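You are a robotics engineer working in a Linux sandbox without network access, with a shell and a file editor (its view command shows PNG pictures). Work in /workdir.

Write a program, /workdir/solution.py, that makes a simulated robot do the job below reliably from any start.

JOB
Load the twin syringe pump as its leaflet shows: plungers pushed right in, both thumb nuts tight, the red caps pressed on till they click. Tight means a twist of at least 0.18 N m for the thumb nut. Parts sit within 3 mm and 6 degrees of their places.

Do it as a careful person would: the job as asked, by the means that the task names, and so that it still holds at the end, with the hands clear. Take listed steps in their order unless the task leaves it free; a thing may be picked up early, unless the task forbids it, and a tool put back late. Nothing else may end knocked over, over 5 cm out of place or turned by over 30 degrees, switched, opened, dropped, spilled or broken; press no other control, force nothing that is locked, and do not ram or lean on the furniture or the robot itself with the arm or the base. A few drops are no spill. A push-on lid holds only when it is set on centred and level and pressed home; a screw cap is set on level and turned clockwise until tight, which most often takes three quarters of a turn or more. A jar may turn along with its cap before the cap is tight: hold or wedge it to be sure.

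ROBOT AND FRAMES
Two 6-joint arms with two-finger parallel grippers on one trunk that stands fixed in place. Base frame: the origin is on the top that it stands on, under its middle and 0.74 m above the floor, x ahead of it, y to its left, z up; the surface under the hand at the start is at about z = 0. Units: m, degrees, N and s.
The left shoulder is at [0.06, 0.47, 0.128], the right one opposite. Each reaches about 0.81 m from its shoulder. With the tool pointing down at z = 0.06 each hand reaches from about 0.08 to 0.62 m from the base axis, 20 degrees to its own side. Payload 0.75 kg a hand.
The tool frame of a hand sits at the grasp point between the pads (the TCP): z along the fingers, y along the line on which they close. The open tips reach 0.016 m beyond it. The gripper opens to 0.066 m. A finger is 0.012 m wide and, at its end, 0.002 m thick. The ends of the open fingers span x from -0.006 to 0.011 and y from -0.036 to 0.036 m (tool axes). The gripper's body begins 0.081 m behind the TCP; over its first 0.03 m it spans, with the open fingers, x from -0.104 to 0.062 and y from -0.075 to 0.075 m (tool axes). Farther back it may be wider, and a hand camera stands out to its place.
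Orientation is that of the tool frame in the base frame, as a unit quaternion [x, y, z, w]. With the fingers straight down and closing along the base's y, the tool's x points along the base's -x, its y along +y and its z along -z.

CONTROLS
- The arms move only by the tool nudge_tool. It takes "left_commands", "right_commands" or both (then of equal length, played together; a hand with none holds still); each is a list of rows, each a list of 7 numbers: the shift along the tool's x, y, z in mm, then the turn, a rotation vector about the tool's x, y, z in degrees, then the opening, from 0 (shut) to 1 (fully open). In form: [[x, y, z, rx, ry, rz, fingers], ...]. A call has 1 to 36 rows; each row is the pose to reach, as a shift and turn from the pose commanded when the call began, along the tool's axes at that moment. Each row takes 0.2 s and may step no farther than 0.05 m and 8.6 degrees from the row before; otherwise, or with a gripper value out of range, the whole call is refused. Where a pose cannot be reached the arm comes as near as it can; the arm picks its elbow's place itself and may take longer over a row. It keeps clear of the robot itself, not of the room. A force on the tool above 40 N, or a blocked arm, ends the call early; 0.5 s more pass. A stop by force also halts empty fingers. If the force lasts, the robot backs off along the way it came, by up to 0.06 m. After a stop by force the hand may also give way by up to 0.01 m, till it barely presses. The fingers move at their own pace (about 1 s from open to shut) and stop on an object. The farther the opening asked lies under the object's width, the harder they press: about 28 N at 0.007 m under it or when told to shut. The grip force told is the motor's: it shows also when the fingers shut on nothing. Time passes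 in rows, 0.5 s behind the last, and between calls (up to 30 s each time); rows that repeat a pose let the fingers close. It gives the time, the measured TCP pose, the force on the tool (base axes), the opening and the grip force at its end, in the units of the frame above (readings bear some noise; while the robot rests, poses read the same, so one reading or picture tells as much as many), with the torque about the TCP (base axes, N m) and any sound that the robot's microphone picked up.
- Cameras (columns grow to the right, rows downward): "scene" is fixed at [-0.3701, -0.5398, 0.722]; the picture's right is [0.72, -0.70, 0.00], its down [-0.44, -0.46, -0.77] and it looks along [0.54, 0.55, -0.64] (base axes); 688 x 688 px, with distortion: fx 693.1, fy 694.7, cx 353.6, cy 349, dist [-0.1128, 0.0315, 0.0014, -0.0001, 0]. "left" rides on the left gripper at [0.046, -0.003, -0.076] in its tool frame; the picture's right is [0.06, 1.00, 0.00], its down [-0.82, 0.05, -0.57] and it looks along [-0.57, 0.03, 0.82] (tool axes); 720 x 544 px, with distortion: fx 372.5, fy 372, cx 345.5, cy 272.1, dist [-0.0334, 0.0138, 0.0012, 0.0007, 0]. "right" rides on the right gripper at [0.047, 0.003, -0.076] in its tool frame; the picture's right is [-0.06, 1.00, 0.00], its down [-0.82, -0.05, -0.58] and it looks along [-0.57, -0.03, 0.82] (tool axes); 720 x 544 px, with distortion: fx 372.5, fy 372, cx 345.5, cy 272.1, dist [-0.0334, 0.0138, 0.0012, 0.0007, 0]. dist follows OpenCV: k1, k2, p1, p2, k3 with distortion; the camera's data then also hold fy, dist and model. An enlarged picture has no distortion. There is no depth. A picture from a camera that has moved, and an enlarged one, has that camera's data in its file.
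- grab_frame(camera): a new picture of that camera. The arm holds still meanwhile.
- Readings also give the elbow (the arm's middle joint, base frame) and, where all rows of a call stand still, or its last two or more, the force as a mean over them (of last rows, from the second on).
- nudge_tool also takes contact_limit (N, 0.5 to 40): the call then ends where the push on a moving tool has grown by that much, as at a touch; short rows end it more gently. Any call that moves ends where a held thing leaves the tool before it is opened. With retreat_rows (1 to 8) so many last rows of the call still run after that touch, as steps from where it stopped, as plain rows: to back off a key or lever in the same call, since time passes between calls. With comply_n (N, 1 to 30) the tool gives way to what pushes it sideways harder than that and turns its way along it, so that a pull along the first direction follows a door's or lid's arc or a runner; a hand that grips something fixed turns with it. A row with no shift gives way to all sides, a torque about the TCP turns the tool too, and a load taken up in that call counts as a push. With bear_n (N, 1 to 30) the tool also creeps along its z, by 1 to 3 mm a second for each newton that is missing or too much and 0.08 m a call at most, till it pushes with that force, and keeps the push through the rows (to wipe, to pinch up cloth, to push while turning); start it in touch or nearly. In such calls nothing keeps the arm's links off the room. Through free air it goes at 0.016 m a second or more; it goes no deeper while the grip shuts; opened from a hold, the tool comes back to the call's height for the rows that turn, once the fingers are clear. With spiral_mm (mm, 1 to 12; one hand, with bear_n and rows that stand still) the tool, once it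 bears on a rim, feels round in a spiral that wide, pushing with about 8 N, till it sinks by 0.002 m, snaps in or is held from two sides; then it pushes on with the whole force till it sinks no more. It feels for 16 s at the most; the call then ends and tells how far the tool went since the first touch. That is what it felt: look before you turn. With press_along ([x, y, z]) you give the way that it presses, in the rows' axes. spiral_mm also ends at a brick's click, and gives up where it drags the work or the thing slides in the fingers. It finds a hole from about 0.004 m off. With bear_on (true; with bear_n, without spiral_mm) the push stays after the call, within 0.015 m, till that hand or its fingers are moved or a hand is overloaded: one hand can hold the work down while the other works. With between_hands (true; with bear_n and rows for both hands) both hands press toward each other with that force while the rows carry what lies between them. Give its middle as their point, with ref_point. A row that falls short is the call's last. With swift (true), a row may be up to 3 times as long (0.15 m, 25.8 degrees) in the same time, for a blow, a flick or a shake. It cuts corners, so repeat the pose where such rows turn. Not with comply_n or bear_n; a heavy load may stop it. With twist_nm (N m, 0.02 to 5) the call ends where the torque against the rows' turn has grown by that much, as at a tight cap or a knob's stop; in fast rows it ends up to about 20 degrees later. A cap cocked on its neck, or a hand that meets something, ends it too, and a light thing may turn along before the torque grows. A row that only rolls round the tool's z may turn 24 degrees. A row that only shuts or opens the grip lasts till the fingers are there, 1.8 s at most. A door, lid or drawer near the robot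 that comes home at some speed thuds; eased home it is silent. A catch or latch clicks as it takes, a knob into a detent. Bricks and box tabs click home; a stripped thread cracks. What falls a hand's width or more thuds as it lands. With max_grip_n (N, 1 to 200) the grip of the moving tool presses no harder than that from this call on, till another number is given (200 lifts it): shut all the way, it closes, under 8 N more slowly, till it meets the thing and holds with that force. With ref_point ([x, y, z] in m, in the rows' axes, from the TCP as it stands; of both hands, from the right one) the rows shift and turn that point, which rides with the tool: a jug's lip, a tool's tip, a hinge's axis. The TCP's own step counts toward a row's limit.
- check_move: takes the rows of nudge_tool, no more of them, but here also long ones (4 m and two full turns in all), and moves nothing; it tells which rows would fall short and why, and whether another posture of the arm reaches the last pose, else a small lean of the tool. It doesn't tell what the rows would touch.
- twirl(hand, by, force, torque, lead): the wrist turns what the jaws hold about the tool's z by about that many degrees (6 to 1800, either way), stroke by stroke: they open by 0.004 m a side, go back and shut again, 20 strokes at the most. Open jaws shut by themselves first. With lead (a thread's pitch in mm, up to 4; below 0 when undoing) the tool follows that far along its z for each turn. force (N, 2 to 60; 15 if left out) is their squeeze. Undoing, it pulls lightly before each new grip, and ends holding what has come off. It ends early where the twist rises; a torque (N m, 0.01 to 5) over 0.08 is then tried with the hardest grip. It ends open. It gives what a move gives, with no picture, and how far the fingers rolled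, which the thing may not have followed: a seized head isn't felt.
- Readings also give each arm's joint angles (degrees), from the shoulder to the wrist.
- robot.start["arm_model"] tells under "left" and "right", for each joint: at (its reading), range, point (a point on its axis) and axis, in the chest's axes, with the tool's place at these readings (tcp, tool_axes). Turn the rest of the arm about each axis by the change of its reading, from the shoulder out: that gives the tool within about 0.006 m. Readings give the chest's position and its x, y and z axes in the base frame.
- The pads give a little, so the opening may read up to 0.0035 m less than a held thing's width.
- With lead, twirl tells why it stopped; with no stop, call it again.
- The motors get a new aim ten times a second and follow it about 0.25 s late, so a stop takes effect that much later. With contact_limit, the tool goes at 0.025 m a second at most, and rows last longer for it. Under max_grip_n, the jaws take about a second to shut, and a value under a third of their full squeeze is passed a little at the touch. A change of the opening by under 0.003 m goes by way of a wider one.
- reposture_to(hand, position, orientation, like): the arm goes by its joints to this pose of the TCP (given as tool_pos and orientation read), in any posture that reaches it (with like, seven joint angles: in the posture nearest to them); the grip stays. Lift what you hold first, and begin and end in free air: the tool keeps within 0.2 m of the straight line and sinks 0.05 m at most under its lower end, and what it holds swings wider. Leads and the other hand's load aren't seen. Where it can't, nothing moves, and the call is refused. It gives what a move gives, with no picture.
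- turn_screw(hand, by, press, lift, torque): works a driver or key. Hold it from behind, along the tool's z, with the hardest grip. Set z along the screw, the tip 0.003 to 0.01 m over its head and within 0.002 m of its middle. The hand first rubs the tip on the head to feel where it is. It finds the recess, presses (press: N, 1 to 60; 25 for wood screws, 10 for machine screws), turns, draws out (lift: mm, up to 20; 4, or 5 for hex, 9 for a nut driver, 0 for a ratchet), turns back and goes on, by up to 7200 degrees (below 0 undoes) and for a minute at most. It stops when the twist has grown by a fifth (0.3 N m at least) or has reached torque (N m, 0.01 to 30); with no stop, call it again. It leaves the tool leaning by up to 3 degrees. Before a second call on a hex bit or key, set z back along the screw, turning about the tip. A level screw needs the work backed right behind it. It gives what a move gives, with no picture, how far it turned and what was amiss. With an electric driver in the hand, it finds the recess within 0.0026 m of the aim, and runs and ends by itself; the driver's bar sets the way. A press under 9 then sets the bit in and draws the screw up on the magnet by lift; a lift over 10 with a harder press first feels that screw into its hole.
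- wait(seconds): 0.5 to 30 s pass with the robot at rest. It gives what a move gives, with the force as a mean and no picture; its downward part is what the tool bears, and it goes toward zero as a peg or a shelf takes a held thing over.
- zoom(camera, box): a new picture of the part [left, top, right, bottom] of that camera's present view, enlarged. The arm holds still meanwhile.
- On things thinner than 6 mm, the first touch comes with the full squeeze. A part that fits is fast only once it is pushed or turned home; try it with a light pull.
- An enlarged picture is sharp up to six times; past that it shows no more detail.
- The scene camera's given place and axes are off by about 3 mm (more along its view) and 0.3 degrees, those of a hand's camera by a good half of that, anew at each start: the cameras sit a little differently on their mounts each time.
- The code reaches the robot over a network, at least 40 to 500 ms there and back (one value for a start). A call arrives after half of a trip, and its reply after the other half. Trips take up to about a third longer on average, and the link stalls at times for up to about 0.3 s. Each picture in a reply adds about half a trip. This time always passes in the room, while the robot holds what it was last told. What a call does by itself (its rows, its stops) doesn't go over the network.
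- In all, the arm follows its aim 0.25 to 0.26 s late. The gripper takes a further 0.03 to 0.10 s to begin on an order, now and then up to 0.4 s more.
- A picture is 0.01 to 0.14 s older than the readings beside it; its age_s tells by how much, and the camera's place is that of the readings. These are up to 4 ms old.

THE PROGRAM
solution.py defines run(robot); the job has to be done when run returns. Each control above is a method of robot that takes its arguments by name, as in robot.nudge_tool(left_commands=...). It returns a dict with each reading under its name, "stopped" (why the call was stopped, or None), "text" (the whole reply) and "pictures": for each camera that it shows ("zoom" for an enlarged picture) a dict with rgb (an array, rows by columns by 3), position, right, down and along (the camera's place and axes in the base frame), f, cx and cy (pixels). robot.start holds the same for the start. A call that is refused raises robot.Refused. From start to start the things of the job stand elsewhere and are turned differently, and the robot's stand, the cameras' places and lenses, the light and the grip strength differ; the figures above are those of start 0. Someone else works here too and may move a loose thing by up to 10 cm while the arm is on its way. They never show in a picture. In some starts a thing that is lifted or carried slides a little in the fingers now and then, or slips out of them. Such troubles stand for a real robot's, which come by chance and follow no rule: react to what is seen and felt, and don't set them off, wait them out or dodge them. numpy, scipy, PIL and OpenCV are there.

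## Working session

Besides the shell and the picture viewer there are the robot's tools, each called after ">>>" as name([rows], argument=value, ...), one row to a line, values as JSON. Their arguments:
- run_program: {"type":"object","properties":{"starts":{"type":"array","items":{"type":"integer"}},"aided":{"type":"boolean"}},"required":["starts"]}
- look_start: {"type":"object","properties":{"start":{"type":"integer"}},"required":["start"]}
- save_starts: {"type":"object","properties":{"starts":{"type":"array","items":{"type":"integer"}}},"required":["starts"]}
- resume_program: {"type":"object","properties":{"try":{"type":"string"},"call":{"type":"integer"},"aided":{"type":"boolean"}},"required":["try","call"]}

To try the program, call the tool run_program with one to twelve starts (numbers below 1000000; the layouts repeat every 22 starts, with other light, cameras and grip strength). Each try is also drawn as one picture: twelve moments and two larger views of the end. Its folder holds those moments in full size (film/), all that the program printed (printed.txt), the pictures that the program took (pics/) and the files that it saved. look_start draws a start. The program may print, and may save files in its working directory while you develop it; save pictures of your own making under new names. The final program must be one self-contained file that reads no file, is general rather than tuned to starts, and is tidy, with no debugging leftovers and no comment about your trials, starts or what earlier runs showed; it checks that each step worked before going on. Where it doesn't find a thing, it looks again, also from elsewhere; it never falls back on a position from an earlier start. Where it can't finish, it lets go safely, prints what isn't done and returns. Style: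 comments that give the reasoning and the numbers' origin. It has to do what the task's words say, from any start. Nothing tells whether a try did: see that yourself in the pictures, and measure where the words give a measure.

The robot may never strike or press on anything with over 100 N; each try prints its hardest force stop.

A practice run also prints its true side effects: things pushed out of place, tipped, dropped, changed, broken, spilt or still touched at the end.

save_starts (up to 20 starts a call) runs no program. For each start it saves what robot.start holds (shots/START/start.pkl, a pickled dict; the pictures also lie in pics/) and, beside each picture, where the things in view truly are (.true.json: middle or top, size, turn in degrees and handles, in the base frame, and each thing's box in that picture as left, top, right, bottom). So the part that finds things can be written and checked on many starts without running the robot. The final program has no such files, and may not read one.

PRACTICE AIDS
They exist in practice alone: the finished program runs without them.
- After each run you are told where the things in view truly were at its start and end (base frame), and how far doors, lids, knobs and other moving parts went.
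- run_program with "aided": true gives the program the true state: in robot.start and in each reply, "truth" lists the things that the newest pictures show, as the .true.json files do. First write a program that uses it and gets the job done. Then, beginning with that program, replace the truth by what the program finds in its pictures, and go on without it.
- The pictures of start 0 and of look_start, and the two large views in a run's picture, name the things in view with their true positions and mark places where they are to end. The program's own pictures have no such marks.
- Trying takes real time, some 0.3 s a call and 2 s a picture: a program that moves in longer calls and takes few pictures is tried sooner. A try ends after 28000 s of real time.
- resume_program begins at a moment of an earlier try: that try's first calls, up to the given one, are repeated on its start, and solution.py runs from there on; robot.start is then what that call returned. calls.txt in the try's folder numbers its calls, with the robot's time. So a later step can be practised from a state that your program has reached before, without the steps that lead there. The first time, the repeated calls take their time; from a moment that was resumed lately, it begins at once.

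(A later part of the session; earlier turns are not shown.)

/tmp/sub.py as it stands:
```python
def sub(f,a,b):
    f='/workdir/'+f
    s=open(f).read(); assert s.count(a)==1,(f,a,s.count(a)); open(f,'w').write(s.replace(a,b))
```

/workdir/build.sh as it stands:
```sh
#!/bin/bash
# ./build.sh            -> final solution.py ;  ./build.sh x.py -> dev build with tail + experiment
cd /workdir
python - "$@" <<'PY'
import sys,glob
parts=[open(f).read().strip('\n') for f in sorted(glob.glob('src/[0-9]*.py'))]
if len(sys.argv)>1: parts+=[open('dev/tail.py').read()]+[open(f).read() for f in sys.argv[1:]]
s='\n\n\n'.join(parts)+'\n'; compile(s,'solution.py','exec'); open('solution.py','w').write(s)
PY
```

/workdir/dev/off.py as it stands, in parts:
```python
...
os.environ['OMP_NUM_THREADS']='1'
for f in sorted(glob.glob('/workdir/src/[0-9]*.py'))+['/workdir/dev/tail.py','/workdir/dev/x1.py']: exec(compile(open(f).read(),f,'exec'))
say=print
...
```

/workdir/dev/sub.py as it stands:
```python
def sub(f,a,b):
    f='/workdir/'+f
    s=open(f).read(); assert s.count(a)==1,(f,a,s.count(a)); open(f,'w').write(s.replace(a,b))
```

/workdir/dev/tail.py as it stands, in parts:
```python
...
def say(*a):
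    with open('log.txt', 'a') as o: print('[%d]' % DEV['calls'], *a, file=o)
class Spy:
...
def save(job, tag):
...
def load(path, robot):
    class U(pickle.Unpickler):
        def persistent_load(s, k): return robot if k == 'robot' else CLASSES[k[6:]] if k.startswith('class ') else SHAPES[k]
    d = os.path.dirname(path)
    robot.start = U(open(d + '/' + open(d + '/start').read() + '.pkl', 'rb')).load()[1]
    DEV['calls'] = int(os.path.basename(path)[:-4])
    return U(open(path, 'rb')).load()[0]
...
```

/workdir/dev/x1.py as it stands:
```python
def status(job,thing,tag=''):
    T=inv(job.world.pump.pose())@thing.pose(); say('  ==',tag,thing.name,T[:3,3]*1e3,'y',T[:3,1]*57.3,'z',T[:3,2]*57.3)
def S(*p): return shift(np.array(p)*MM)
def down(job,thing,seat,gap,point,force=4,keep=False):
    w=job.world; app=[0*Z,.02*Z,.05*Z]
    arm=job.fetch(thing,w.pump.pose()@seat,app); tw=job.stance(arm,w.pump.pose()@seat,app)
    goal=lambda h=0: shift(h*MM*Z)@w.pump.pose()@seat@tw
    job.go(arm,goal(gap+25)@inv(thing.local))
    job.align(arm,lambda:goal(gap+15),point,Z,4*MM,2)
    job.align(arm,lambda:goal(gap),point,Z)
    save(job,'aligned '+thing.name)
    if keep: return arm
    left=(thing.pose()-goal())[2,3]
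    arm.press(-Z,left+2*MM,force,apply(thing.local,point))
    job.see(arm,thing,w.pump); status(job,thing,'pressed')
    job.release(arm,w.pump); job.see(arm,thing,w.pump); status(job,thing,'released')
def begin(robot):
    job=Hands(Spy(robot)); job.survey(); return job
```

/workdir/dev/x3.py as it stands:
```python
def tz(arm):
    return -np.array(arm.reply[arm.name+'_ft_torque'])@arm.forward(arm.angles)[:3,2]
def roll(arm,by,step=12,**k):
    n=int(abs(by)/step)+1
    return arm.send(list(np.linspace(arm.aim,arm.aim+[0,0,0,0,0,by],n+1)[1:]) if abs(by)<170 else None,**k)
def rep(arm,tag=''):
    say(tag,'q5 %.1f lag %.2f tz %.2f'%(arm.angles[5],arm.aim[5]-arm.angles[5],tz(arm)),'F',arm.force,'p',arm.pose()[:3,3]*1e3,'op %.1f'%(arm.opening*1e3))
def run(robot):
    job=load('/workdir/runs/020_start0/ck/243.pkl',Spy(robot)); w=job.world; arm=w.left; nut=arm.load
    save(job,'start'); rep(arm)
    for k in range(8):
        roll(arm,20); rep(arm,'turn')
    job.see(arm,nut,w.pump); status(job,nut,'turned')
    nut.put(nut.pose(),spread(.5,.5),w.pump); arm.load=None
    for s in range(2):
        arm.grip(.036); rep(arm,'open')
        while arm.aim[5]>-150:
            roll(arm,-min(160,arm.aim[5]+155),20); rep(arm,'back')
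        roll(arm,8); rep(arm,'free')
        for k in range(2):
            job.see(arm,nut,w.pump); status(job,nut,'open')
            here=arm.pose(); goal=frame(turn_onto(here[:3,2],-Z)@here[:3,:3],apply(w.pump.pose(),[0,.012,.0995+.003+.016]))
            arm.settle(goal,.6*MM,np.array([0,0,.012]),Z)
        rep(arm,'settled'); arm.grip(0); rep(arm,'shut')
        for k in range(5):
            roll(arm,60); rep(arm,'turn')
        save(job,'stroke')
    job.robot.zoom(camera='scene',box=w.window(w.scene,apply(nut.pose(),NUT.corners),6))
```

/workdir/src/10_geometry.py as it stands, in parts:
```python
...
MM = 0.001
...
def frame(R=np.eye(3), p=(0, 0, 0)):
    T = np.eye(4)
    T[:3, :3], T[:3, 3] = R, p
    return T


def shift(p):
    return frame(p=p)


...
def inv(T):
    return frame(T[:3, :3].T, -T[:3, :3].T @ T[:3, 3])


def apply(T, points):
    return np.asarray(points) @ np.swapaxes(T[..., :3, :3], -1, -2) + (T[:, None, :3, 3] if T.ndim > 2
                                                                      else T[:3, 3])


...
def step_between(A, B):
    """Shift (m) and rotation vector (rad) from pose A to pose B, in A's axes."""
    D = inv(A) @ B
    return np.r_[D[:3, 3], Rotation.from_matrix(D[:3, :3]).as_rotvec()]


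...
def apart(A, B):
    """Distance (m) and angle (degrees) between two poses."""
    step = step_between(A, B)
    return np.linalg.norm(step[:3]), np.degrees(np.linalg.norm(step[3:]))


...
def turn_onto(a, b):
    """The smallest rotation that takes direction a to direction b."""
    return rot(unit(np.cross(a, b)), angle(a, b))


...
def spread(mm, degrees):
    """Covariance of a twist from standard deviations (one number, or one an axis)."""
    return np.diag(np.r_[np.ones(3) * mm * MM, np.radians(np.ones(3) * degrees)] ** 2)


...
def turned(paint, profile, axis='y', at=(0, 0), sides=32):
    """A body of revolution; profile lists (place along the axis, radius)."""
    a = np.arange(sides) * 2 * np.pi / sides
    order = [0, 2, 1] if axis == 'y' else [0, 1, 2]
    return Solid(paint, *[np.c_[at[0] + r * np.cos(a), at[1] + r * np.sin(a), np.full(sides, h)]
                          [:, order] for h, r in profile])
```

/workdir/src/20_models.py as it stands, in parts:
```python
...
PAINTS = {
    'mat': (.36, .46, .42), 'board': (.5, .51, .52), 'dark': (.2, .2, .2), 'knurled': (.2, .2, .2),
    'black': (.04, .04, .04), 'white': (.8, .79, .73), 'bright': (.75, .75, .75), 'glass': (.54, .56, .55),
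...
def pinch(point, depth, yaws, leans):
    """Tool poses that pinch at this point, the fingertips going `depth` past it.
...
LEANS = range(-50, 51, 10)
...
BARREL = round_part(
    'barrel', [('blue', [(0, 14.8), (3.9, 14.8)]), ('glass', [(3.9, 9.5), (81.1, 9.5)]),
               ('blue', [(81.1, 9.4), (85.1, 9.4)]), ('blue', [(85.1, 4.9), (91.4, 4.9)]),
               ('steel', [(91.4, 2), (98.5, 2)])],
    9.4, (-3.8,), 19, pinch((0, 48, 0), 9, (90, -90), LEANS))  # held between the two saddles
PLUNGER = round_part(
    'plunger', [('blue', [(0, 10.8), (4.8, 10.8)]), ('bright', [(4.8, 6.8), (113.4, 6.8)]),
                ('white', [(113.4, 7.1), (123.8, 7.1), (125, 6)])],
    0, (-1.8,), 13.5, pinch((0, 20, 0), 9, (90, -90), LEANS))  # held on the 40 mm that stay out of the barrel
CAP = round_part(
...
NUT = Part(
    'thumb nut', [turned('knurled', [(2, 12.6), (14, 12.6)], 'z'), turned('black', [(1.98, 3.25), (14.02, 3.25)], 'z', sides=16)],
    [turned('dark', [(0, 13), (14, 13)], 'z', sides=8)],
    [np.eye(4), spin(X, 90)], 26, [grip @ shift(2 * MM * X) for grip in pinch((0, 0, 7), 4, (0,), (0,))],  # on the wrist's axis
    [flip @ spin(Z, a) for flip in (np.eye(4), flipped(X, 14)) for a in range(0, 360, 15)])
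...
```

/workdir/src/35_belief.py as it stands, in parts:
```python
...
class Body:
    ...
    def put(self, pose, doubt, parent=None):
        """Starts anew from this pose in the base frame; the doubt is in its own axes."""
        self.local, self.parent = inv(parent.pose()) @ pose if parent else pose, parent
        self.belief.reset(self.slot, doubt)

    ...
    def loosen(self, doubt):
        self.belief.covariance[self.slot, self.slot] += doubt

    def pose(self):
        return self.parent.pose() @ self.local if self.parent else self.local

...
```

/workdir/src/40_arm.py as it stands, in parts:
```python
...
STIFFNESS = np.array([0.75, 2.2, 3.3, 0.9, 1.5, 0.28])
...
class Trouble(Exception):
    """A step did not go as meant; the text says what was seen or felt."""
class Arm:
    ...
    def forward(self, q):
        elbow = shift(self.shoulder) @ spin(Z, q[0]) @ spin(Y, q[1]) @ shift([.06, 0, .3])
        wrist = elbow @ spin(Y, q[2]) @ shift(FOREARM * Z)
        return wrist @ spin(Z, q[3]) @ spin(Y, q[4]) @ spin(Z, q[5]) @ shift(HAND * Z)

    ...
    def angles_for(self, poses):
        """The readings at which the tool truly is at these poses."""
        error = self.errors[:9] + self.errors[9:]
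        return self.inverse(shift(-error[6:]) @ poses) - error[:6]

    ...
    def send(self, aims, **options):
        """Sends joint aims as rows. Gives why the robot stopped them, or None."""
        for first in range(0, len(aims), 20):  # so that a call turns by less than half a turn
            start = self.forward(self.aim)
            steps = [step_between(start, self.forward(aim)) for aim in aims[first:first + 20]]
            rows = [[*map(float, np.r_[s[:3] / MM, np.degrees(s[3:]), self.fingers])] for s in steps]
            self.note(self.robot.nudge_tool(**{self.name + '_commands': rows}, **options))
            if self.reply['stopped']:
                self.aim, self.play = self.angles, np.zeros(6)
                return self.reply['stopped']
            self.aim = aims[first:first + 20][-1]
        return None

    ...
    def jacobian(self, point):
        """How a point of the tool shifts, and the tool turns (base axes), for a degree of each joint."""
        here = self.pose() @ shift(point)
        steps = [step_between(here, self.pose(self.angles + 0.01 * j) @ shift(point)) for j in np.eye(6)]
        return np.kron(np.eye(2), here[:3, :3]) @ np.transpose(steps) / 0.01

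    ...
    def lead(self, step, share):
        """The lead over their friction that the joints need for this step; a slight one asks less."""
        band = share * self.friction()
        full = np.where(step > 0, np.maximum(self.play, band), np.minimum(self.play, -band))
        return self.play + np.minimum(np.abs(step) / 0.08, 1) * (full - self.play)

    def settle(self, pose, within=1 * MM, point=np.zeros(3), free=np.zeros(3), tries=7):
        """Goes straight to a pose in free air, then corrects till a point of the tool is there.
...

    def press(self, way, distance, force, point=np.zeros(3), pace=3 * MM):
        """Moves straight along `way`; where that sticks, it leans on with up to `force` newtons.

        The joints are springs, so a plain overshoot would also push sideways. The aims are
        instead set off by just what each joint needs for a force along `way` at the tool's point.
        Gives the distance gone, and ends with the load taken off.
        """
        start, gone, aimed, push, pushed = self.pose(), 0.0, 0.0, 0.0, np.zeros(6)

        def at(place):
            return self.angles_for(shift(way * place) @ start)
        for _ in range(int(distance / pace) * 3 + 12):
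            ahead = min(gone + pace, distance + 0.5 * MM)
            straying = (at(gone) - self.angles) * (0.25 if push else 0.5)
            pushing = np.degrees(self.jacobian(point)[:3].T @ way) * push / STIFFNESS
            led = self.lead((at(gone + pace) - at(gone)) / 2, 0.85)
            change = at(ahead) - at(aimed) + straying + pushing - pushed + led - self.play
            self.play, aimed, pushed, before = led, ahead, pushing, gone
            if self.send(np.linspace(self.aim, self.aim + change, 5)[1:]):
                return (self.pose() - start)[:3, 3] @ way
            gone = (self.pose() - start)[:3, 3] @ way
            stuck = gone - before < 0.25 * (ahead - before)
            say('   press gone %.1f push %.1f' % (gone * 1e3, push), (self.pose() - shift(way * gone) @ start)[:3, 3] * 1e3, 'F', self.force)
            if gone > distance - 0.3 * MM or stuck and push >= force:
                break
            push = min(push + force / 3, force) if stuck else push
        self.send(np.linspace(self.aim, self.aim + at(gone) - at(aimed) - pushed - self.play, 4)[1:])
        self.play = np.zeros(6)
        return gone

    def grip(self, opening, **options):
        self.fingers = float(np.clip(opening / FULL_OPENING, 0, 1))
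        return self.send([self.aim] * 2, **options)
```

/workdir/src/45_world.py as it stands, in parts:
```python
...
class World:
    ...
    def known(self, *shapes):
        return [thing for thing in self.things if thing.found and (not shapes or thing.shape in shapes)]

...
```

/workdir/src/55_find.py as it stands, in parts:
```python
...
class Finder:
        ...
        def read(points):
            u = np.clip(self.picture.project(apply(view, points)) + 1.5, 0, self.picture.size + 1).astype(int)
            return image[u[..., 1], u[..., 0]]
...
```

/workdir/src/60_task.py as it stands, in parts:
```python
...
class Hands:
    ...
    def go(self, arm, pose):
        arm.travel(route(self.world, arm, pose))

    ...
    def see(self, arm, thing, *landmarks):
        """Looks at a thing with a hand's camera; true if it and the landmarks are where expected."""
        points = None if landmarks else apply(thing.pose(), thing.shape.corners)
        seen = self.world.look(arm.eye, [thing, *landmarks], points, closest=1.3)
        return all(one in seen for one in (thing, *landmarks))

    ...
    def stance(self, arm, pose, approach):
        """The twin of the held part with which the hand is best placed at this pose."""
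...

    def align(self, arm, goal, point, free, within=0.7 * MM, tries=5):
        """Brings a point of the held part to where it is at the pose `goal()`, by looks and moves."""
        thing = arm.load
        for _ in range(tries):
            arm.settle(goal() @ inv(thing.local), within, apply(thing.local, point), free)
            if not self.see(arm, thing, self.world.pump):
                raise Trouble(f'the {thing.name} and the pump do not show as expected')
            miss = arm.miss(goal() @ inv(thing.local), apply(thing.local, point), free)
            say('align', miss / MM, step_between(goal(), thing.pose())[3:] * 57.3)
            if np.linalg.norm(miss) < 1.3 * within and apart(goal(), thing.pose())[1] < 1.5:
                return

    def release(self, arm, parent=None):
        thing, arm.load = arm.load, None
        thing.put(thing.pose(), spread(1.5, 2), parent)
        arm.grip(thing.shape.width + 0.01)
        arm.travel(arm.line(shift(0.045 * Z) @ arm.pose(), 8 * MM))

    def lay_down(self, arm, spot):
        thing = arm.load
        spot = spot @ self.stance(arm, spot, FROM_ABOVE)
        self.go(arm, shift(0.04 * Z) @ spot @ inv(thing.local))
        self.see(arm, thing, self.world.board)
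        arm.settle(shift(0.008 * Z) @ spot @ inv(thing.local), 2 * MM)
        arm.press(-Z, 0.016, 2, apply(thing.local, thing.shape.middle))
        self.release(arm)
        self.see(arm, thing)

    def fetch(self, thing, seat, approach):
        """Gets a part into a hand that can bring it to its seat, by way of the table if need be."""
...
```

View /tmp/a.png

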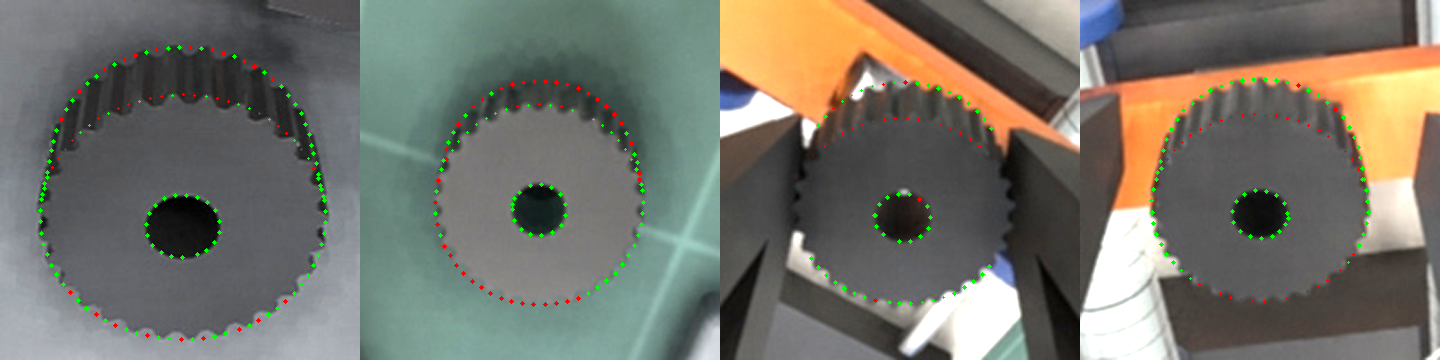

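```bash
cd /workdir && python - <<'E'
exec(open('dev/sub.py').read())
sub('src/20_models.py',"[(2, 12.6), (14, 12.6)], 'z'), turned('black', [(1.98, 3.25), (14.02, 3.25)]","[(4, 12.7), (14, 12.7)], 'z'), turned('black', [(3.98, 3.3), (14.02, 3.3)]")
sub('src/20_models.py',"'knurled': (.2, .2, .2)","'knurled': (.27, .27, .27)")
s=open('dev/x3.py').read()
open('dev/x1.py','a').write(s[:s.index('def run')])
open('dev/x3.py','w').write('''def run(robot):
    job=load('/workdir/runs/023_start0/ck/280.pkl',Spy(robot)); w=job.world; arm=w.left; nut=w.known(NUT)[0]
    save(job,'start'); nut.put(w.pump.pose()@S(0,12,98),spread(1,.5),w.pump)
    for s in range(9):
        arm.grip(.036)
        while arm.aim[5]>-150: roll(arm,-min(160,arm.aim[5]+155),20)
        roll(arm,8); rep(arm,'free')
        nut.loosen(spread([.1,.1,1],.1)); job.see(arm,nut,w.pump); status(job,nut,'open')
        here=arm.pose(); goal=frame(turn_onto(here[:3,2],-Z)@here[:3,:3],apply(w.pump.pose(),[0,.012,nut.local[2,3]+.004+.016]))
        arm.settle(goal,.8*MM,np.array([0,0,.012]),Z)
        arm.grip(0); rep(arm,'shut'); save(job,'stroke')
        T=[]
        for k in range(10):
            roll(arm,30,10); T.append(int(tz(arm)*100))
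            if tz(arm)>.24: break
        say(T); rep(arm,'turned')
        if tz(arm)>.24: break
    for k in range(12):
        if tz(arm)>.45: break
        roll(arm,2); rep(arm,'fine')
    save(job,'end')
''')
E
./build.sh dev/x1.py dev/x3.py
```

```text
(no output)
```

>>> resume_program(try="023_start0", call=280)

```text
start 0: the program ran to its end; ended at 623 s after 117 calls; force stops 0; side effects: sp nut0 is still touched; picture: runs/024_start0/film.png
truly, at the start (base frame, m): syringe pump middle [0.18, 0.12, 0.056], turned -90.0 degrees; syringe barrel middle [0.08, -0.114, 0.029], turned -95.0 degrees; plunger middle [0.185, -0.116, 0.029], turned -94.0 degrees; syringe barrel middle [0.13, -0.113, 0.029], turned -93.0 degrees; plunger middle [0.235, -0.116, 0.029], turned -78.0 degrees; clamp bar middle [-0.011, -0.247, 0.005], turned -135.0 degrees; pusher yoke middle [0.332, -0.216, 0.017], turned 94.0 degrees; tip cap middle [0.08, -0.225, 0.029], turned 0.0 degrees; thumb nut middle [0.161, -0.234, 0.017], turned -99.0 degrees; tip cap middle [0.125, -0.225, 0.029], turned 0.0 degrees; thumb nut middle [0.256, -0.271, 0.017], turned 79.0 degrees; green collection tube middle [0.399, -0.552, 0.043], turned -90.0 degrees; red collection tube middle [0.355, -0.552, 0.043], turned -90.0 degrees; vacuum gauge middle [0.449, -0.552, 0.03], turned -90.0 degrees; blue collection tube middle [0.311, -0.552, 0.043], turned -90.0 degrees; extraction cartridge middle [0.399, -0.6, 0.043], turned -90.0 degrees
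truly, at the end (base frame, m): syringe pump middle [0.18, 0.12, 0.056], turned -90.0 degrees; syringe barrel middle [0.146, 0.164, 0.082], turned -12.0 degrees; plunger middle [0.185, -0.116, 0.029], turned -87.0 degrees; syringe barrel middle [0.214, 0.165, 0.082], turned -99.0 degrees; plunger middle [0.235, -0.116, 0.029], turned -86.0 degrees; clamp bar middle [0.18, 0.133, 0.096], turned -91.0 degrees; pusher yoke middle [0.332, -0.216, 0.017], turned 94.0 degrees; tip cap middle [0.08, -0.225, 0.029], turned 0.0 degrees; thumb nut middle [0.18, 0.132, 0.107], turned -138.0 degrees; tip cap middle [0.125, -0.225, 0.029], turned 0.0 degrees; thumb nut middle [0.256, -0.271, 0.017], turned 79.0 degrees; syringe pump leaflet middle [0.445, 0.084, 0.133], turned -98.0 degrees; blue collection tube middle [0.311, -0.552, 0.043], turned -90.0 degrees; red collection tube middle [0.355, -0.552, 0.043], turned -90.0 degrees; extraction cartridge middle [0.313, -0.599, 0.043], turned -90.0 degrees; extraction cartridge middle [0.355, -0.598, 0.043], turned -90.0 degrees
```

```bash
cd /workdir && grep -v "look\|CHECK" runs/024_start0/log.txt | cut -c1-120
```

```text
[284] free q5 -147.8 lag 0.79 tz 0.11 F [-0.2  0.9 -3.2] p [181.  126.9 126.5] op 35.9
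[285]   == open thumb nut [-0.4 12.5 98. ] y [-0.  57.3  0. ] z [-0.  -0.  57.3]
[289] shut q5 -147.5 lag 0.18 tz -0.02 F [ 1.7 -1.5  0.8] p [180.4 128.3 126.7] op 23.8
[299] [11, 9, 12, 12, 15, 11, 9, 16, 9, 9]
[299] turned q5 151.7 lag 0.92 tz 0.10 F [0.2 0.2 0.5] p [180.5 128.4 125.7] op 23.8
[303] free q5 -148.2 lag 1.16 tz 0.18 F [-0.6  1.9  0.9] p [179.4 129.3 125.4] op 35.8
[304]   == open thumb nut [-0.3 12.5 97.2] y [ 0.  57.3  0.1] z [-0.  -0.1 57.3]
[309] shut q5 -147.9 lag 0.11 tz -0.03 F [ 2.6 -5.1 -0.8] p [180.6 128.3 124.2] op 23.8
[319] [11, 12, 13, 14, 12, 10, 9, 15, 11, 16]
[319] turned q5 151.4 lag 0.84 tz 0.16 F [ 3.3 -8.3 -0.3] p [180.5 128.7 123.7] op 23.8
[323] free q5 -147.9 lag 0.85 tz 0.06 F [-0.5 -0.2 -2.3] p [179.3 129.7 124.4] op 35.7
[324]   == open thumb nut [-0.3 12.4 96.4] y [ 0.  57.3  0.2] z [-0.  -0.2 57.3]
[327] shut q5 -147.5 lag 0.22 tz -0.08 F [ 0.  -0.7  2.2] p [180.8 128.8 124.6] op 23.7
[337] [10, 16, 15, 11, 12, 18, 16, 15, 17, 17]
[337] turned q5 151.7 lag 1.02 tz 0.17 F [-0.5  0.7 -0.3] p [180.6 128.4 123.8] op 23.7
[341] free q5 -147.6 lag 0.62 tz 0.07 F [ 1.1 -6.1  1.2] p [180.9 129.  123.4] op 35.7
[342]   == open thumb nut [-0.3 12.4 95.5] y [ 0.1 57.3  0.2] z [-0.  -0.2 57.3]
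[350] shut q5 -147.4 lag 0.35 tz -0.10 F [-1.1  0.6  3.5] p [180.5 128.1 122.5] op 24.0
[360] [14, 14, 19, 16, 9, 11, 9, 10, 17, 10]
[360] turned q5 152.2 lag 0.76 tz 0.10 F [ 0.1 -2.5  1.7] p [181.1 128.4 121.6] op 23.9
[364] free q5 -147.9 lag 0.89 tz 0.16 F [-1.8  3.5 -0.7] p [180.5 128.5 121.6] op 36.1
[365]   == open thumb nut [-0.3 12.3 94.8] y [ 0.1 57.3  0.3] z [-0.1 -0.3 57.3]
[366] shut q5 -147.7 lag 0.68 tz 0.06 F [-0.3  1.1  0.7] p [180.5 127.8 121.4] op 23.8
[376] [14, 13, 15, 14, 17, 12, 13, 12, 8, 10]
[376] turned q5 152.5 lag 0.48 tz 0.10 F [-2.1  2.6 -0.2] p [181.  128.1 120.6] op 23.8
[380] free q5 -148.0 lag 1.04 tz 0.08 F [-0.9  1.3 -1. ] p [180.7 127.8 120.9] op 35.8
[381]   == open thumb nut [-0.2 12.3 94. ] y [ 0.1 57.3  0.3] z [-0.1 -0.3 57.3]
[382] shut q5 -147.6 lag 0.65 tz 0.12 F [-1.7  3.6 -0.5] p [180.6 127.7 121. ] op 23.8
[385] [14, 18, 27]
[385] turned q5 -58.0 lag 1.03 tz 0.27 F [-1.2  0.  -0.1] p [180.1 128.3 120.8] op 23.8
[386] fine q5 -56.2 lag 1.20 tz 0.25 F [-2.2  3.6 -0.2] p [180.1 128.3 120.8] op 23.8
[387] fine q5 -53.8 lag 0.83 tz 0.24 F [-2.7  2.9 -0.2] p [180.1 128.3 120.8] op 23.8
[388] fine q5 -52.3 lag 1.28 tz 0.26 F [-2.   3.3 -0.1] p [180.1 128.3 120.7] op 23.8
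[389] fine q5 -50.0 lag 0.98 tz 0.24 F [-3.   3.2 -0.5] p [180.2 128.3 120.8] op 23.8
[390] fine q5 -48.0 lag 1.05 tz 0.29 F [-1.6  2.8 -0.8] p [180.1 128.4 120.8] op 23.8
[391] fine q5 -46.1 lag 1.10 tz 0.26 F [-2.8  3.3  0.7] p [180.1 128.4 120.8] op 23.8
[392] fine q5 -43.8 lag 0.85 tz 0.30 F [-2.1  2.1  0.2] p [180.1 128.4 120.8] op 23.8
[393] fine q5 -42.4 lag 1.37 tz 0.24 F [-2.6  3.   0.8] p [180.1 128.4 120.8] op 23.8
[394] fine q5 -40.1 lag 1.14 tz 0.28 F [-2.1  2.9 -0.2] p [180.1 128.4 120.8] op 23.8
[395] fine q5 -38.0 lag 1.03 tz 0.31 F [-2.3  2.1  0.9] p [180.1 128.4 120.8] op 23.8
[396] fine q5 -36.4 lag 1.36 tz 0.36 F [-0.8 -3.2  2.9] p [180.1 128.5 120.7] op 23.8
[397] fine q5 -34.2 lag 1.25 tz 0.34 F [-2.8  3.3  0.1] p [180.1 128.5 120.6] op 23.8
```

```bash
cd /workdir
cat > dev/x3.py <<'E'
def run(robot):
    job=load('/workdir/runs/024_start0/ck/397.pkl',Spy(robot)); w=job.world; arm=w.left; nut=w.known(NUT)[0]
    save(job,'start'); T=[]
    for k in range(32):
        roll(arm,6); T.append((int(arm.angles[5]),int(tz(arm)*100)))
    say(T); rep(arm); job.see(arm,nut,w.pump); status(job,nut,'end')
E
./build.sh dev/x1.py dev/x3.py
```

```text
(no output)
```

>>> resume_program(try="024_start0", call=397)

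```text
start 0: the program ran to its end; ended at 650 s after 33 calls; force stops 0; side effects: sp nut0 is still touched; picture: runs/025_start0/film.png
truly, at the start (base frame, m): syringe pump middle [0.18, 0.12, 0.056], turned -90.0 degrees; syringe barrel middle [0.08, -0.114, 0.029], turned -95.0 degrees; plunger middle [0.185, -0.116, 0.029], turned -94.0 degrees; syringe barrel middle [0.13, -0.113, 0.029], turned -93.0 degrees; plunger middle [0.235, -0.116, 0.029], turned -78.0 degrees; clamp bar middle [-0.011, -0.247, 0.005], turned -135.0 degrees; pusher yoke middle [0.332, -0.216, 0.017], turned 94.0 degrees; tip cap middle [0.08, -0.225, 0.029], turned 0.0 degrees; thumb nut middle [0.161, -0.234, 0.017], turned -99.0 degrees; tip cap middle [0.125, -0.225, 0.029], turned 0.0 degrees; thumb nut middle [0.256, -0.271, 0.017], turned 79.0 degrees; green collection tube middle [0.399, -0.552, 0.043], turned -90.0 degrees; red collection tube middle [0.355, -0.552, 0.043], turned -90.0 degrees; vacuum gauge middle [0.449, -0.552, 0.03], turned -90.0 degrees; blue collection tube middle [0.311, -0.552, 0.043], turned -90.0 degrees; extraction cartridge middle [0.399, -0.6, 0.043], turned -90.0 degrees
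truly, at the end (base frame, m): syringe pump middle [0.179, 0.121, 0.056], turned -90.0 degrees; syringe barrel middle [0.145, 0.165, 0.082], turned -95.0 degrees; plunger middle [0.185, -0.116, 0.029], turned -87.0 degrees; syringe barrel middle [0.213, 0.166, 0.082], turned -106.0 degrees; plunger middle [0.235, -0.116, 0.029], turned -86.0 degrees; clamp bar middle [0.179, 0.134, 0.096], turned -91.0 degrees; pusher yoke middle [0.332, -0.216, 0.017], turned 94.0 degrees; tip cap middle [0.08, -0.225, 0.029], turned 0.0 degrees; thumb nut middle [0.179, 0.133, 0.107], turned 158.0 degrees; tip cap middle [0.125, -0.225, 0.029], turned 0.0 degrees; thumb nut middle [0.256, -0.271, 0.017], turned 79.0 degrees; syringe pump leaflet middle [0.445, 0.084, 0.133], turned -98.0 degrees; blue collection tube middle [0.311, -0.552, 0.043], turned -90.0 degrees; red collection tube middle [0.355, -0.552, 0.043], turned -90.0 degrees; extraction cartridge middle [0.313, -0.599, 0.043], turned -90.0 degrees; extraction cartridge middle [0.355, -0.598, 0.043], turned -90.0 degrees
```

```bash
cd /workdir && cat runs/025_start0/log.txt | cut -c1-500
```

```text
[397] CHECKPOINT start
[423] STOPPED nudge_tool stopped in row 1 (left hand): the held thing left the tool; the commanded pose is now the measured one
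[429] [(-27, 38), (-22, 40), (-16, 45), (-10, 49), (-4, 45), (1, 55), (7, 55), (13, 53), (19, 55), (25, 45), (31, 48), (37, 51), (43, 59), (49, 57), (55, 29), (61, 65), (67, 43), (73, 38), (78, 74), (84, 82), (91, 35), (97, 36), (103, 24), (109, 33), (115, 48), (122, -7), (127, 18), (133, 15), (139, 17), (145, 9), (151, 16), (157, 12)]
[429]  q5 157.4 lag 0.79 tz 0.13 F [ 0.5 -3.6  0.1] p [196.9 124.3 123.2] op 0.0
[430] look left pump 0.75/366 board 0.00/0 thumb 0.75/1 | pump 0.75/366 thumb 0.77/1 | pump 0.75/365 cam [ 0.  -1.7 -1.4 -0.2  0.2  0.2] 0.8s
[430]   == end thumb nut [-0.2 12.3 94. ] y [ 0.1 57.3  0.3] z [-0.1 -0.3 57.3]
```

```bash
cd /workdir
python - <<'E'
exec(open('dev/sub.py').read())
sub('src/20_models.py',"pinch((0, 20, 0), 9, (90, -90), LEANS))  # held on the 40 mm that stay out of the barrel",
 "pinch((0, 20, 0), 9, (90,), LEANS))  # held on the 40 mm that stay out, its tip in view")
sub('src/40_arm.py',"""    def grip(self, opening""","""    def roll(self, degrees):
        \"\"\"Turns the last joint alone; gives the torque (N m) that it then bears, friction included.\"\"\"
        stopped = self.send(np.linspace(self.aim, self.aim + np.eye(6)[5] * degrees, int(abs(degrees) / 20) + 2)[1:])
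        if stopped:
            raise Trouble(f'the {self.name} wrist was stopped: {stopped}')
        self.play[5] = np.sign(degrees) * self.friction()[5]
        return -self.forward(self.angles)[:3, 2] @ self.reply[self.name + '_ft_torque']

    def grip(self, opening""")
sub('src/40_arm.py',"""        for first in range(0, len(aims), 20):  # so that a call turns by less than half a turn
            start = self.forward(self.aim)
            steps = [step_between(start, self.forward(aim)) for aim in aims[first:first + 20]]
""","""        aims = list(aims)
        while aims:
            start = self.forward(self.aim)
            # A row's turn counts from the call's start, so a call has to end short of half a turn.
            turned = np.cumsum([apart(self.forward(a), self.forward(b))[1] for a, b in zip([self.aim] + aims, aims)])
            count = min((turned < 165).sum(), 36)
            batch, aims = aims[:count], aims[count:]
            steps = [step_between(start, self.forward(aim)) for aim in batch]
""")
sub('src/40_arm.py',"self.aim = aims[first:first + 20][-1]","self.aim = batch[-1]")
sub('src/60_task.py','''    def align(self, arm, goal, point, free, within=0.7 * MM, tries=5):''','''    def align(self, arm, goal, point, free, within=0.7 * MM, tries=5, beside=()):''')
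sub('src/60_task.py','''            if not self.see(arm, thing, self.world.pump):''','''            if not self.see(arm, thing, self.world.pump, *beside):''')
E
cat > src/70_job.py <<'E'
# ----------------------------------------------------------------------------------------------
# The job, in the leaflet's order. Seats are in the pump's frame.
# ----------------------------------------------------------------------------------------------

def seat_at(x, y, z):
    return shift(np.array([x, y, z]) * MM)


class Job(Hands):
    def offset(self, thing, seat):
        """How far (m, the pump's axes) a part is from its seat."""
        return (inv(self.world.pump.pose()) @ thing.pose())[:3, 3] - seat[:3, 3]

    def tighten(self, arm, nut, seat):
        """Screws a nut down its stud in strokes of the wrist, taking a new grip for each."""
        pump, running = self.world.pump, []
        for _ in range(12):
            arm.grip(nut.shape.width + 0.01)
            arm.roll(-158 - arm.angles[5])
            friction = [arm.roll(4), arm.roll(4)]
            nut.loosen(spread([0.1, 0.1, 1], 0.1))
            if not self.see(arm, nut, pump):
                raise Trouble('the thumb nut does not show on its stud')
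            height, tool = self.offset(nut, seat)[2], arm.pose()
            say('stroke', height * 1e3)
            upright = frame(turn_onto(tool[:3, 2], -Z) @ tool[:3, :3], (pump.pose() @ seat)[:3, 3] + (height + 0.02) * Z)
            arm.settle(upright, 0.8 * MM, 0.012 * Z, Z)
            arm.grip(0)
            running += friction
            twists = [0, 0, 0]
            while arm.angles[5] < 150:
                step = np.clip((0.29 - max(twists[-2:])) / 0.007, 5, 40)
                twists.append(arm.roll(min(step, 156 - arm.angles[5])) - np.mean(running))
                if np.mean(twists[-3:]) > 0.29:
                    say(np.mean(running), np.round(twists, 2).tolist())
                    return
            say(np.mean(running), np.round(twists, 2).tolist())
        raise Trouble('the thumb nut does not get tight')
E
cat > dev/x3.py <<'E'
def run(robot):
    job=load('/workdir/runs/024_start0/ck/397.pkl',Spy(robot)); w=job.world; arm=w.left; nut=w.known(NUT)[0]; job.__class__=Job
    save(job,'start'); job.tighten(arm,nut,S(0,12,93.8))
    arm.load=nut; job.release(arm,w.pump); job.see(arm,nut,w.pump); status(job,nut,'end')
    save(job,'nut done')
    thing=w.known(PLUNGER)[1]; seat=S(-34,-49.5,75); barrel=min(w.known(BARREL),key=lambda b:b.local[0,3])
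    for b in w.known(BARREL): status(job,b)
    app=[0*Y,-.04*Y,-.088*Y,-.088*Y+.03*Z]
    arm=job.fetch(thing,w.pump.pose()@seat,app); tw=job.stance(arm,w.pump.pose()@seat,app)
    goal=lambda d,h=0: w.pump.pose()@seat@S(0,-d,h)@tw
    tip=.125*Y; way=w.pump.pose()[:3,1]
    job.go(arm,goal(95,25)@inv(thing.local))
    job.align(arm,lambda:goal(92,10),tip,way,4*MM,2,[barrel])
    job.align(arm,lambda:goal(85),tip,way,beside=[barrel]); status(job,thing); status(job,barrel)
    save(job,'aligned')
    arm.press(way,.02,4,apply(thing.local,tip))
    job.see(arm,thing,w.pump,barrel); status(job,thing); status(job,barrel)
    save(job,'entered')
E
./build.sh dev/x1.py dev/x3.py
```

```text
(no output)
```

>>> resume_program(try="024_start0", call=397)

```text
start 0: the program ran to its end; ended at 692 s after 49 calls; force stops 0; side effects: sp plunger0 is still touched; picture: runs/026_start0/film.png
truly, at the start (base frame, m): syringe pump middle [0.18, 0.12, 0.056], turned -90.0 degrees; syringe barrel middle [0.08, -0.114, 0.029], turned -95.0 degrees; plunger middle [0.185, -0.116, 0.029], turned -94.0 degrees; syringe barrel middle [0.13, -0.113, 0.029], turned -93.0 degrees; plunger middle [0.235, -0.116, 0.029], turned -78.0 degrees; clamp bar middle [-0.011, -0.247, 0.005], turned -135.0 degrees; pusher yoke middle [0.332, -0.216, 0.017], turned 94.0 degrees; tip cap middle [0.08, -0.225, 0.029], turned 0.0 degrees; thumb nut middle [0.161, -0.234, 0.017], turned -99.0 degrees; tip cap middle [0.125, -0.225, 0.029], turned 0.0 degrees; thumb nut middle [0.256, -0.271, 0.017], turned 79.0 degrees; green collection tube middle [0.399, -0.552, 0.043], turned -90.0 degrees; red collection tube middle [0.355, -0.552, 0.043], turned -90.0 degrees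; vacuum gauge middle [0.449, -0.552, 0.03], turned -90.0 degrees; blue collection tube middle [0.311, -0.552, 0.043], turned -90.0 degrees; extraction cartridge middle [0.399, -0.6, 0.043], turned -90.0 degrees
truly, at the end (base frame, m): syringe pump middle [0.18, 0.12, 0.056], turned -90.0 degrees; syringe barrel middle [0.146, 0.164, 0.082], turned -98.0 degrees; plunger middle [0.146, 0.047, 0.078], turned 65.0 degrees; syringe barrel middle [0.214, 0.165, 0.082], turned -102.0 degrees; plunger middle [0.235, -0.116, 0.029], turned -38.0 degrees; clamp bar middle [0.179, 0.133, 0.096], turned -91.0 degrees; pusher yoke middle [0.332, -0.216, 0.017], turned 94.0 degrees; tip cap middle [0.08, -0.225, 0.029], turned 0.0 degrees; thumb nut middle [0.18, 0.132, 0.107], turned -168.0 degrees; tip cap middle [0.125, -0.225, 0.029], turned 0.0 degrees; thumb nut middle [0.256, -0.271, 0.017], turned 79.0 degrees; parts board middle [0.16, -0.205, 0.013], turned -90.0 degrees; syringe pump leaflet middle [0.445, 0.084, 0.133], turned -98.0 degrees
```

```bash
cd /workdir && cat runs/026_start0/log.txt | cut -c1-170
```

```text
[397] CHECKPOINT start
[402] look left pump 0.71/241 thumb 0.71/52 cam [ 0.1  0.1 -0.2 -0.  -0.   0. ] 1.0s
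[402] stroke -0.20009256355200955
[408] 0.10804998404336898 [0.0, 0.0, 0.0, 0.25, 0.25, 0.23, 0.39]
[411] look left pump 0.78/389 board 0.00/0 thumb 0.77/39 | pump 0.78/389 thumb 0.77/39 cam [ 0.2 -0.3 -0.5  0.1 -0.   0.1] 0.5s
[411]   == end thumb nut [-0.2 12.4 93. ] y [-0.1 57.3 -0.1] z [ 0.   0.1 57.3]
[411] CHECKPOINT nut done
[411]   ==  barrel [-34.1  -5.7  75.4] y [-0.  57.3  0.7] z [-0.2 -0.7 57.3]
[411]   ==  barrel [34.  -5.7 75.1] y [ 0.1 57.3  0.3] z [ 0.3 -0.3 57.3]
[411] plan plunger take [2.7 0.3] give [2.5 0.9] direct 1.3565697851431835 1 6
[415] look right pump 0.95/67 board 0.85/329 plung 0.80/128 cam [-1.8 -0.  -0.5  0.1  0.1 -0.1] 0.2s
[418] look right pump 0.93/25 board 0.80/212 plung 0.84/141 cam [-0.2 -0.1  0.   0.1  0.2  0.1] 0.2s
[425] look right pump 0.94/38 board 0.84/146 plung 0.85/147 cam [ 0.1 -0.1  0.3 -0.1  0.1 -0. ] 0.2s
[429] look right pump 0.91/45 board 0.84/188 plung 0.75/94 cam [ 0.2  0.3 -0.2  0.1 -0.2  0. ] 0.2s
[429] held [-0.1 -0.5  0.7 -0.4 -0.4 -0.2] 0.0119 28.0
[432] look right pump 0.93/166 barre 0.77/46 plung 0.90/73 cam [ 1.2 -0.7  0.2 -0.2  0.2  0. ] 0.2s
[432] align [ 0.8 -0.2  0.9] [ 0.3  0.2 -0.1]
[440] look right pump 0.92/177 barre 0.74/50 plung 0.76/71 cam [ 0.1 -0.  -0.2  0.   0.1  0. ] 0.2s
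[440] align [-0.3  0.2  0.3] [-0.1  0.3  0.1]
[440]   ==  plunger [ -33.5 -135.3   75. ] y [-0.1 57.3 -0.1] z [ 0.3  0.1 57.3]
[440]   ==  barrel [-34.   -5.9  75.2] y [-0.  57.3  0.5] z [-0.2 -0.5 57.3]
[440] CHECKPOINT aligned
[441]    press gone -0.9 push 0.0 [ 0.5  0.  -2.5] F [ -0.7 -18.3   1. ]
[442]    press gone -0.8 push 1.3 [ 0.3  0.  -2.7] F [  0.8 -22.   -1.7]
[443]    press gone -0.7 push 2.7 [ 0.2  0.  -2.6] F [  1.2 -19.1  -0.8]
[444]    press gone -0.6 push 4.0 [ 0.2  0.  -2.5] F [  1.7 -19.4   0. ]
[446] look right pump 0.91/168 barre 0.73/47 plung 0.87/69 cam [ 0.  -0.1  0.1 -0.   0.  -0. ] 0.2s
[446]   ==  plunger [ -34.5 -135.7   70.8] y [ 0.1 57.3 -0.4] z [ 0.5  0.4 57.3]
[446]   ==  barrel [-34.1  -6.   75.2] y [-0.1 57.3  0.3] z [-0.  -0.3 57.3]
[446] CHECKPOINT entered
```

```bash
cd /workdir && python - <<'E'
exec(open('dev/sub.py').read())
s=open('src/40_arm.py').read()
a=s.index('    def press(self'); b=s.index('    def roll(self')
s=s[:a]+'''    def press(self, goal, way, force, point, pace=3 * MM):
        """Advances along `way` on the line that leads to the pose `goal`; where that sticks, it
        leans on with up to `force` newtons and then takes the load off. Gives the distance left.

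        The joints are springs, so a plain overshoot would also push sideways. The aims are
        instead set off by just what each joint needs for a force along `way` at the tool's point.
        """
        def at(short):
            return self.angles_for(shift(-way * short) @ goal)

        def distance():
            return (apply(goal, point) - apply(self.pose(), point)) @ way
        left = aimed = distance()
        push, pushed = 0.0, np.zeros(6)
        for _ in range(int(abs(left) / pace) * 3 + 12):
            ahead = max(left - pace, -0.5 * MM)
            straying = (at(left) - self.angles) * (0.25 if push else 0.6)
            pushing = np.degrees(self.jacobian(point)[:3].T @ way) * push / STIFFNESS
            led = self.lead((at(left - pace) - at(left)) / 2, 0.7)
            change = at(ahead) - at(aimed) + straying + pushing - pushed + led - self.play
            self.play, aimed, pushed, before = led, ahead, pushing, left
            if self.send(np.linspace(self.aim, self.aim + change, 5)[1:]):
                return distance()
            left = distance()
            stuck = before - left < 0.25 * (before - ahead)
            say('   press left %.1f push %.1f' % (left * 1e3, push), (apply(self.pose(), point) - apply(goal, point) + way * left) * 1e3, step_between(goal, self.pose())[3:] * 57.3, 'F', self.force)
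            if left < 0.8 * MM and not push:
                return left
            if left < 0.3 * MM or stuck and push >= force:
                break
            push = min(push + force / 3, force) if stuck else push
        self.send(np.linspace(self.aim, self.aim + at(left) - at(aimed) - pushed - self.play, 4)[1:])
        self.play = np.zeros(6)
        return left

'''+s[b:]
open('src/40_arm.py','w').write(s)
sub('src/60_task.py',"arm.press(-Z, 0.016, 2, apply(thing.local, thing.shape.middle))","arm.press(shift(-0.008 * Z) @ spot @ inv(thing.local), -Z, 0, apply(thing.local, thing.shape.middle))")
sub('dev/x1.py',"arm.press(-Z,left+2*MM,force,apply(thing.local,point))","arm.press(goal(-3)@inv(thing.local),-Z,force,apply(thing.local,point))")
E
cat > dev/x3.py <<'E'
def run(robot):
    job=load('/workdir/runs/026_start0/ck/440.pkl',Spy(robot)); w=job.world; arm=w.right; thing=arm.load
    save(job,'start')
    seat=S(-34,-49.5,75); barrel=min(w.known(BARREL),key=lambda b:b.local[0,3])
    tw=job.stance(arm,w.pump.pose()@seat,[0*Y])
    goal=lambda d,h=0: w.pump.pose()@seat@S(0,-d,h)@tw
    tip=.125*Y; way=w.pump.pose()[:3,1]
    job.align(arm,lambda:goal(110,.5),tip,way,1.5*MM,2,[barrel])
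    for d,h,f in ((98,.5,0),(88,.5,0),(66,.3,3),(30,0,6),(-5,0,8)):
        arm.press(goal(d,h)@inv(thing.local),way,f,apply(thing.local,tip))
        job.see(arm,thing,w.pump,barrel); status(job,thing); say('     tip',apply(inv(w.pump.pose())@thing.pose(),tip)*1e3)
    save(job,'in')
    job.release(arm,w.pump); job.see(arm,thing,w.pump,barrel); status(job,thing); status(job,barrel)
    save(job,'end')
E
./build.sh dev/x1.py dev/x3.py
```

```text
(no output)
```

>>> resume_program(try="026_start0", call=440)

```text
start 0: the program ran to its end; ended at 741 s after 45 calls; force stops 0; side effects: none; picture: runs/027_start0/film.png
truly, at the start (base frame, m): syringe pump middle [0.18, 0.12, 0.056], turned -90.0 degrees; syringe barrel middle [0.08, -0.114, 0.029], turned -95.0 degrees; plunger middle [0.185, -0.116, 0.029], turned -94.0 degrees; syringe barrel middle [0.13, -0.113, 0.029], turned -93.0 degrees; plunger middle [0.235, -0.116, 0.029], turned -78.0 degrees; clamp bar middle [-0.011, -0.247, 0.005], turned -135.0 degrees; pusher yoke middle [0.332, -0.216, 0.017], turned 94.0 degrees; tip cap middle [0.08, -0.225, 0.029], turned 0.0 degrees; thumb nut middle [0.161, -0.234, 0.017], turned -99.0 degrees; tip cap middle [0.125, -0.225, 0.029], turned 0.0 degrees; thumb nut middle [0.256, -0.271, 0.017], turned 79.0 degrees; green collection tube middle [0.399, -0.552, 0.043], turned -90.0 degrees; red collection tube middle [0.355, -0.552, 0.043], turned -90.0 degrees; vacuum gauge middle [0.449, -0.552, 0.03], turned -90.0 degrees; blue collection tube middle [0.311, -0.552, 0.043], turned -90.0 degrees; extraction cartridge middle [0.399, -0.6, 0.043], turned -90.0 degrees
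truly, at the end (base frame, m): syringe pump middle [0.18, 0.12, 0.056], turned -90.0 degrees; syringe barrel middle [0.146, 0.164, 0.082], turned -99.0 degrees; plunger middle [0.144, 0.046, 0.073], turned 179.0 degrees; syringe barrel middle [0.214, 0.165, 0.082], turned -101.0 degrees; plunger middle [0.235, -0.116, 0.029], turned -45.0 degrees; clamp bar middle [0.179, 0.133, 0.096], turned -91.0 degrees; pusher yoke middle [0.332, -0.216, 0.017], turned 94.0 degrees; tip cap middle [0.08, -0.225, 0.029], turned 0.0 degrees; thumb nut middle [0.18, 0.132, 0.107], turned -168.0 degrees; tip cap middle [0.125, -0.225, 0.029], turned 0.0 degrees; thumb nut middle [0.256, -0.271, 0.017], turned 79.0 degrees; parts board middle [0.16, -0.205, 0.013], turned -90.0 degrees; syringe pump leaflet middle [0.445, 0.084, 0.133], turned -98.0 degrees
```

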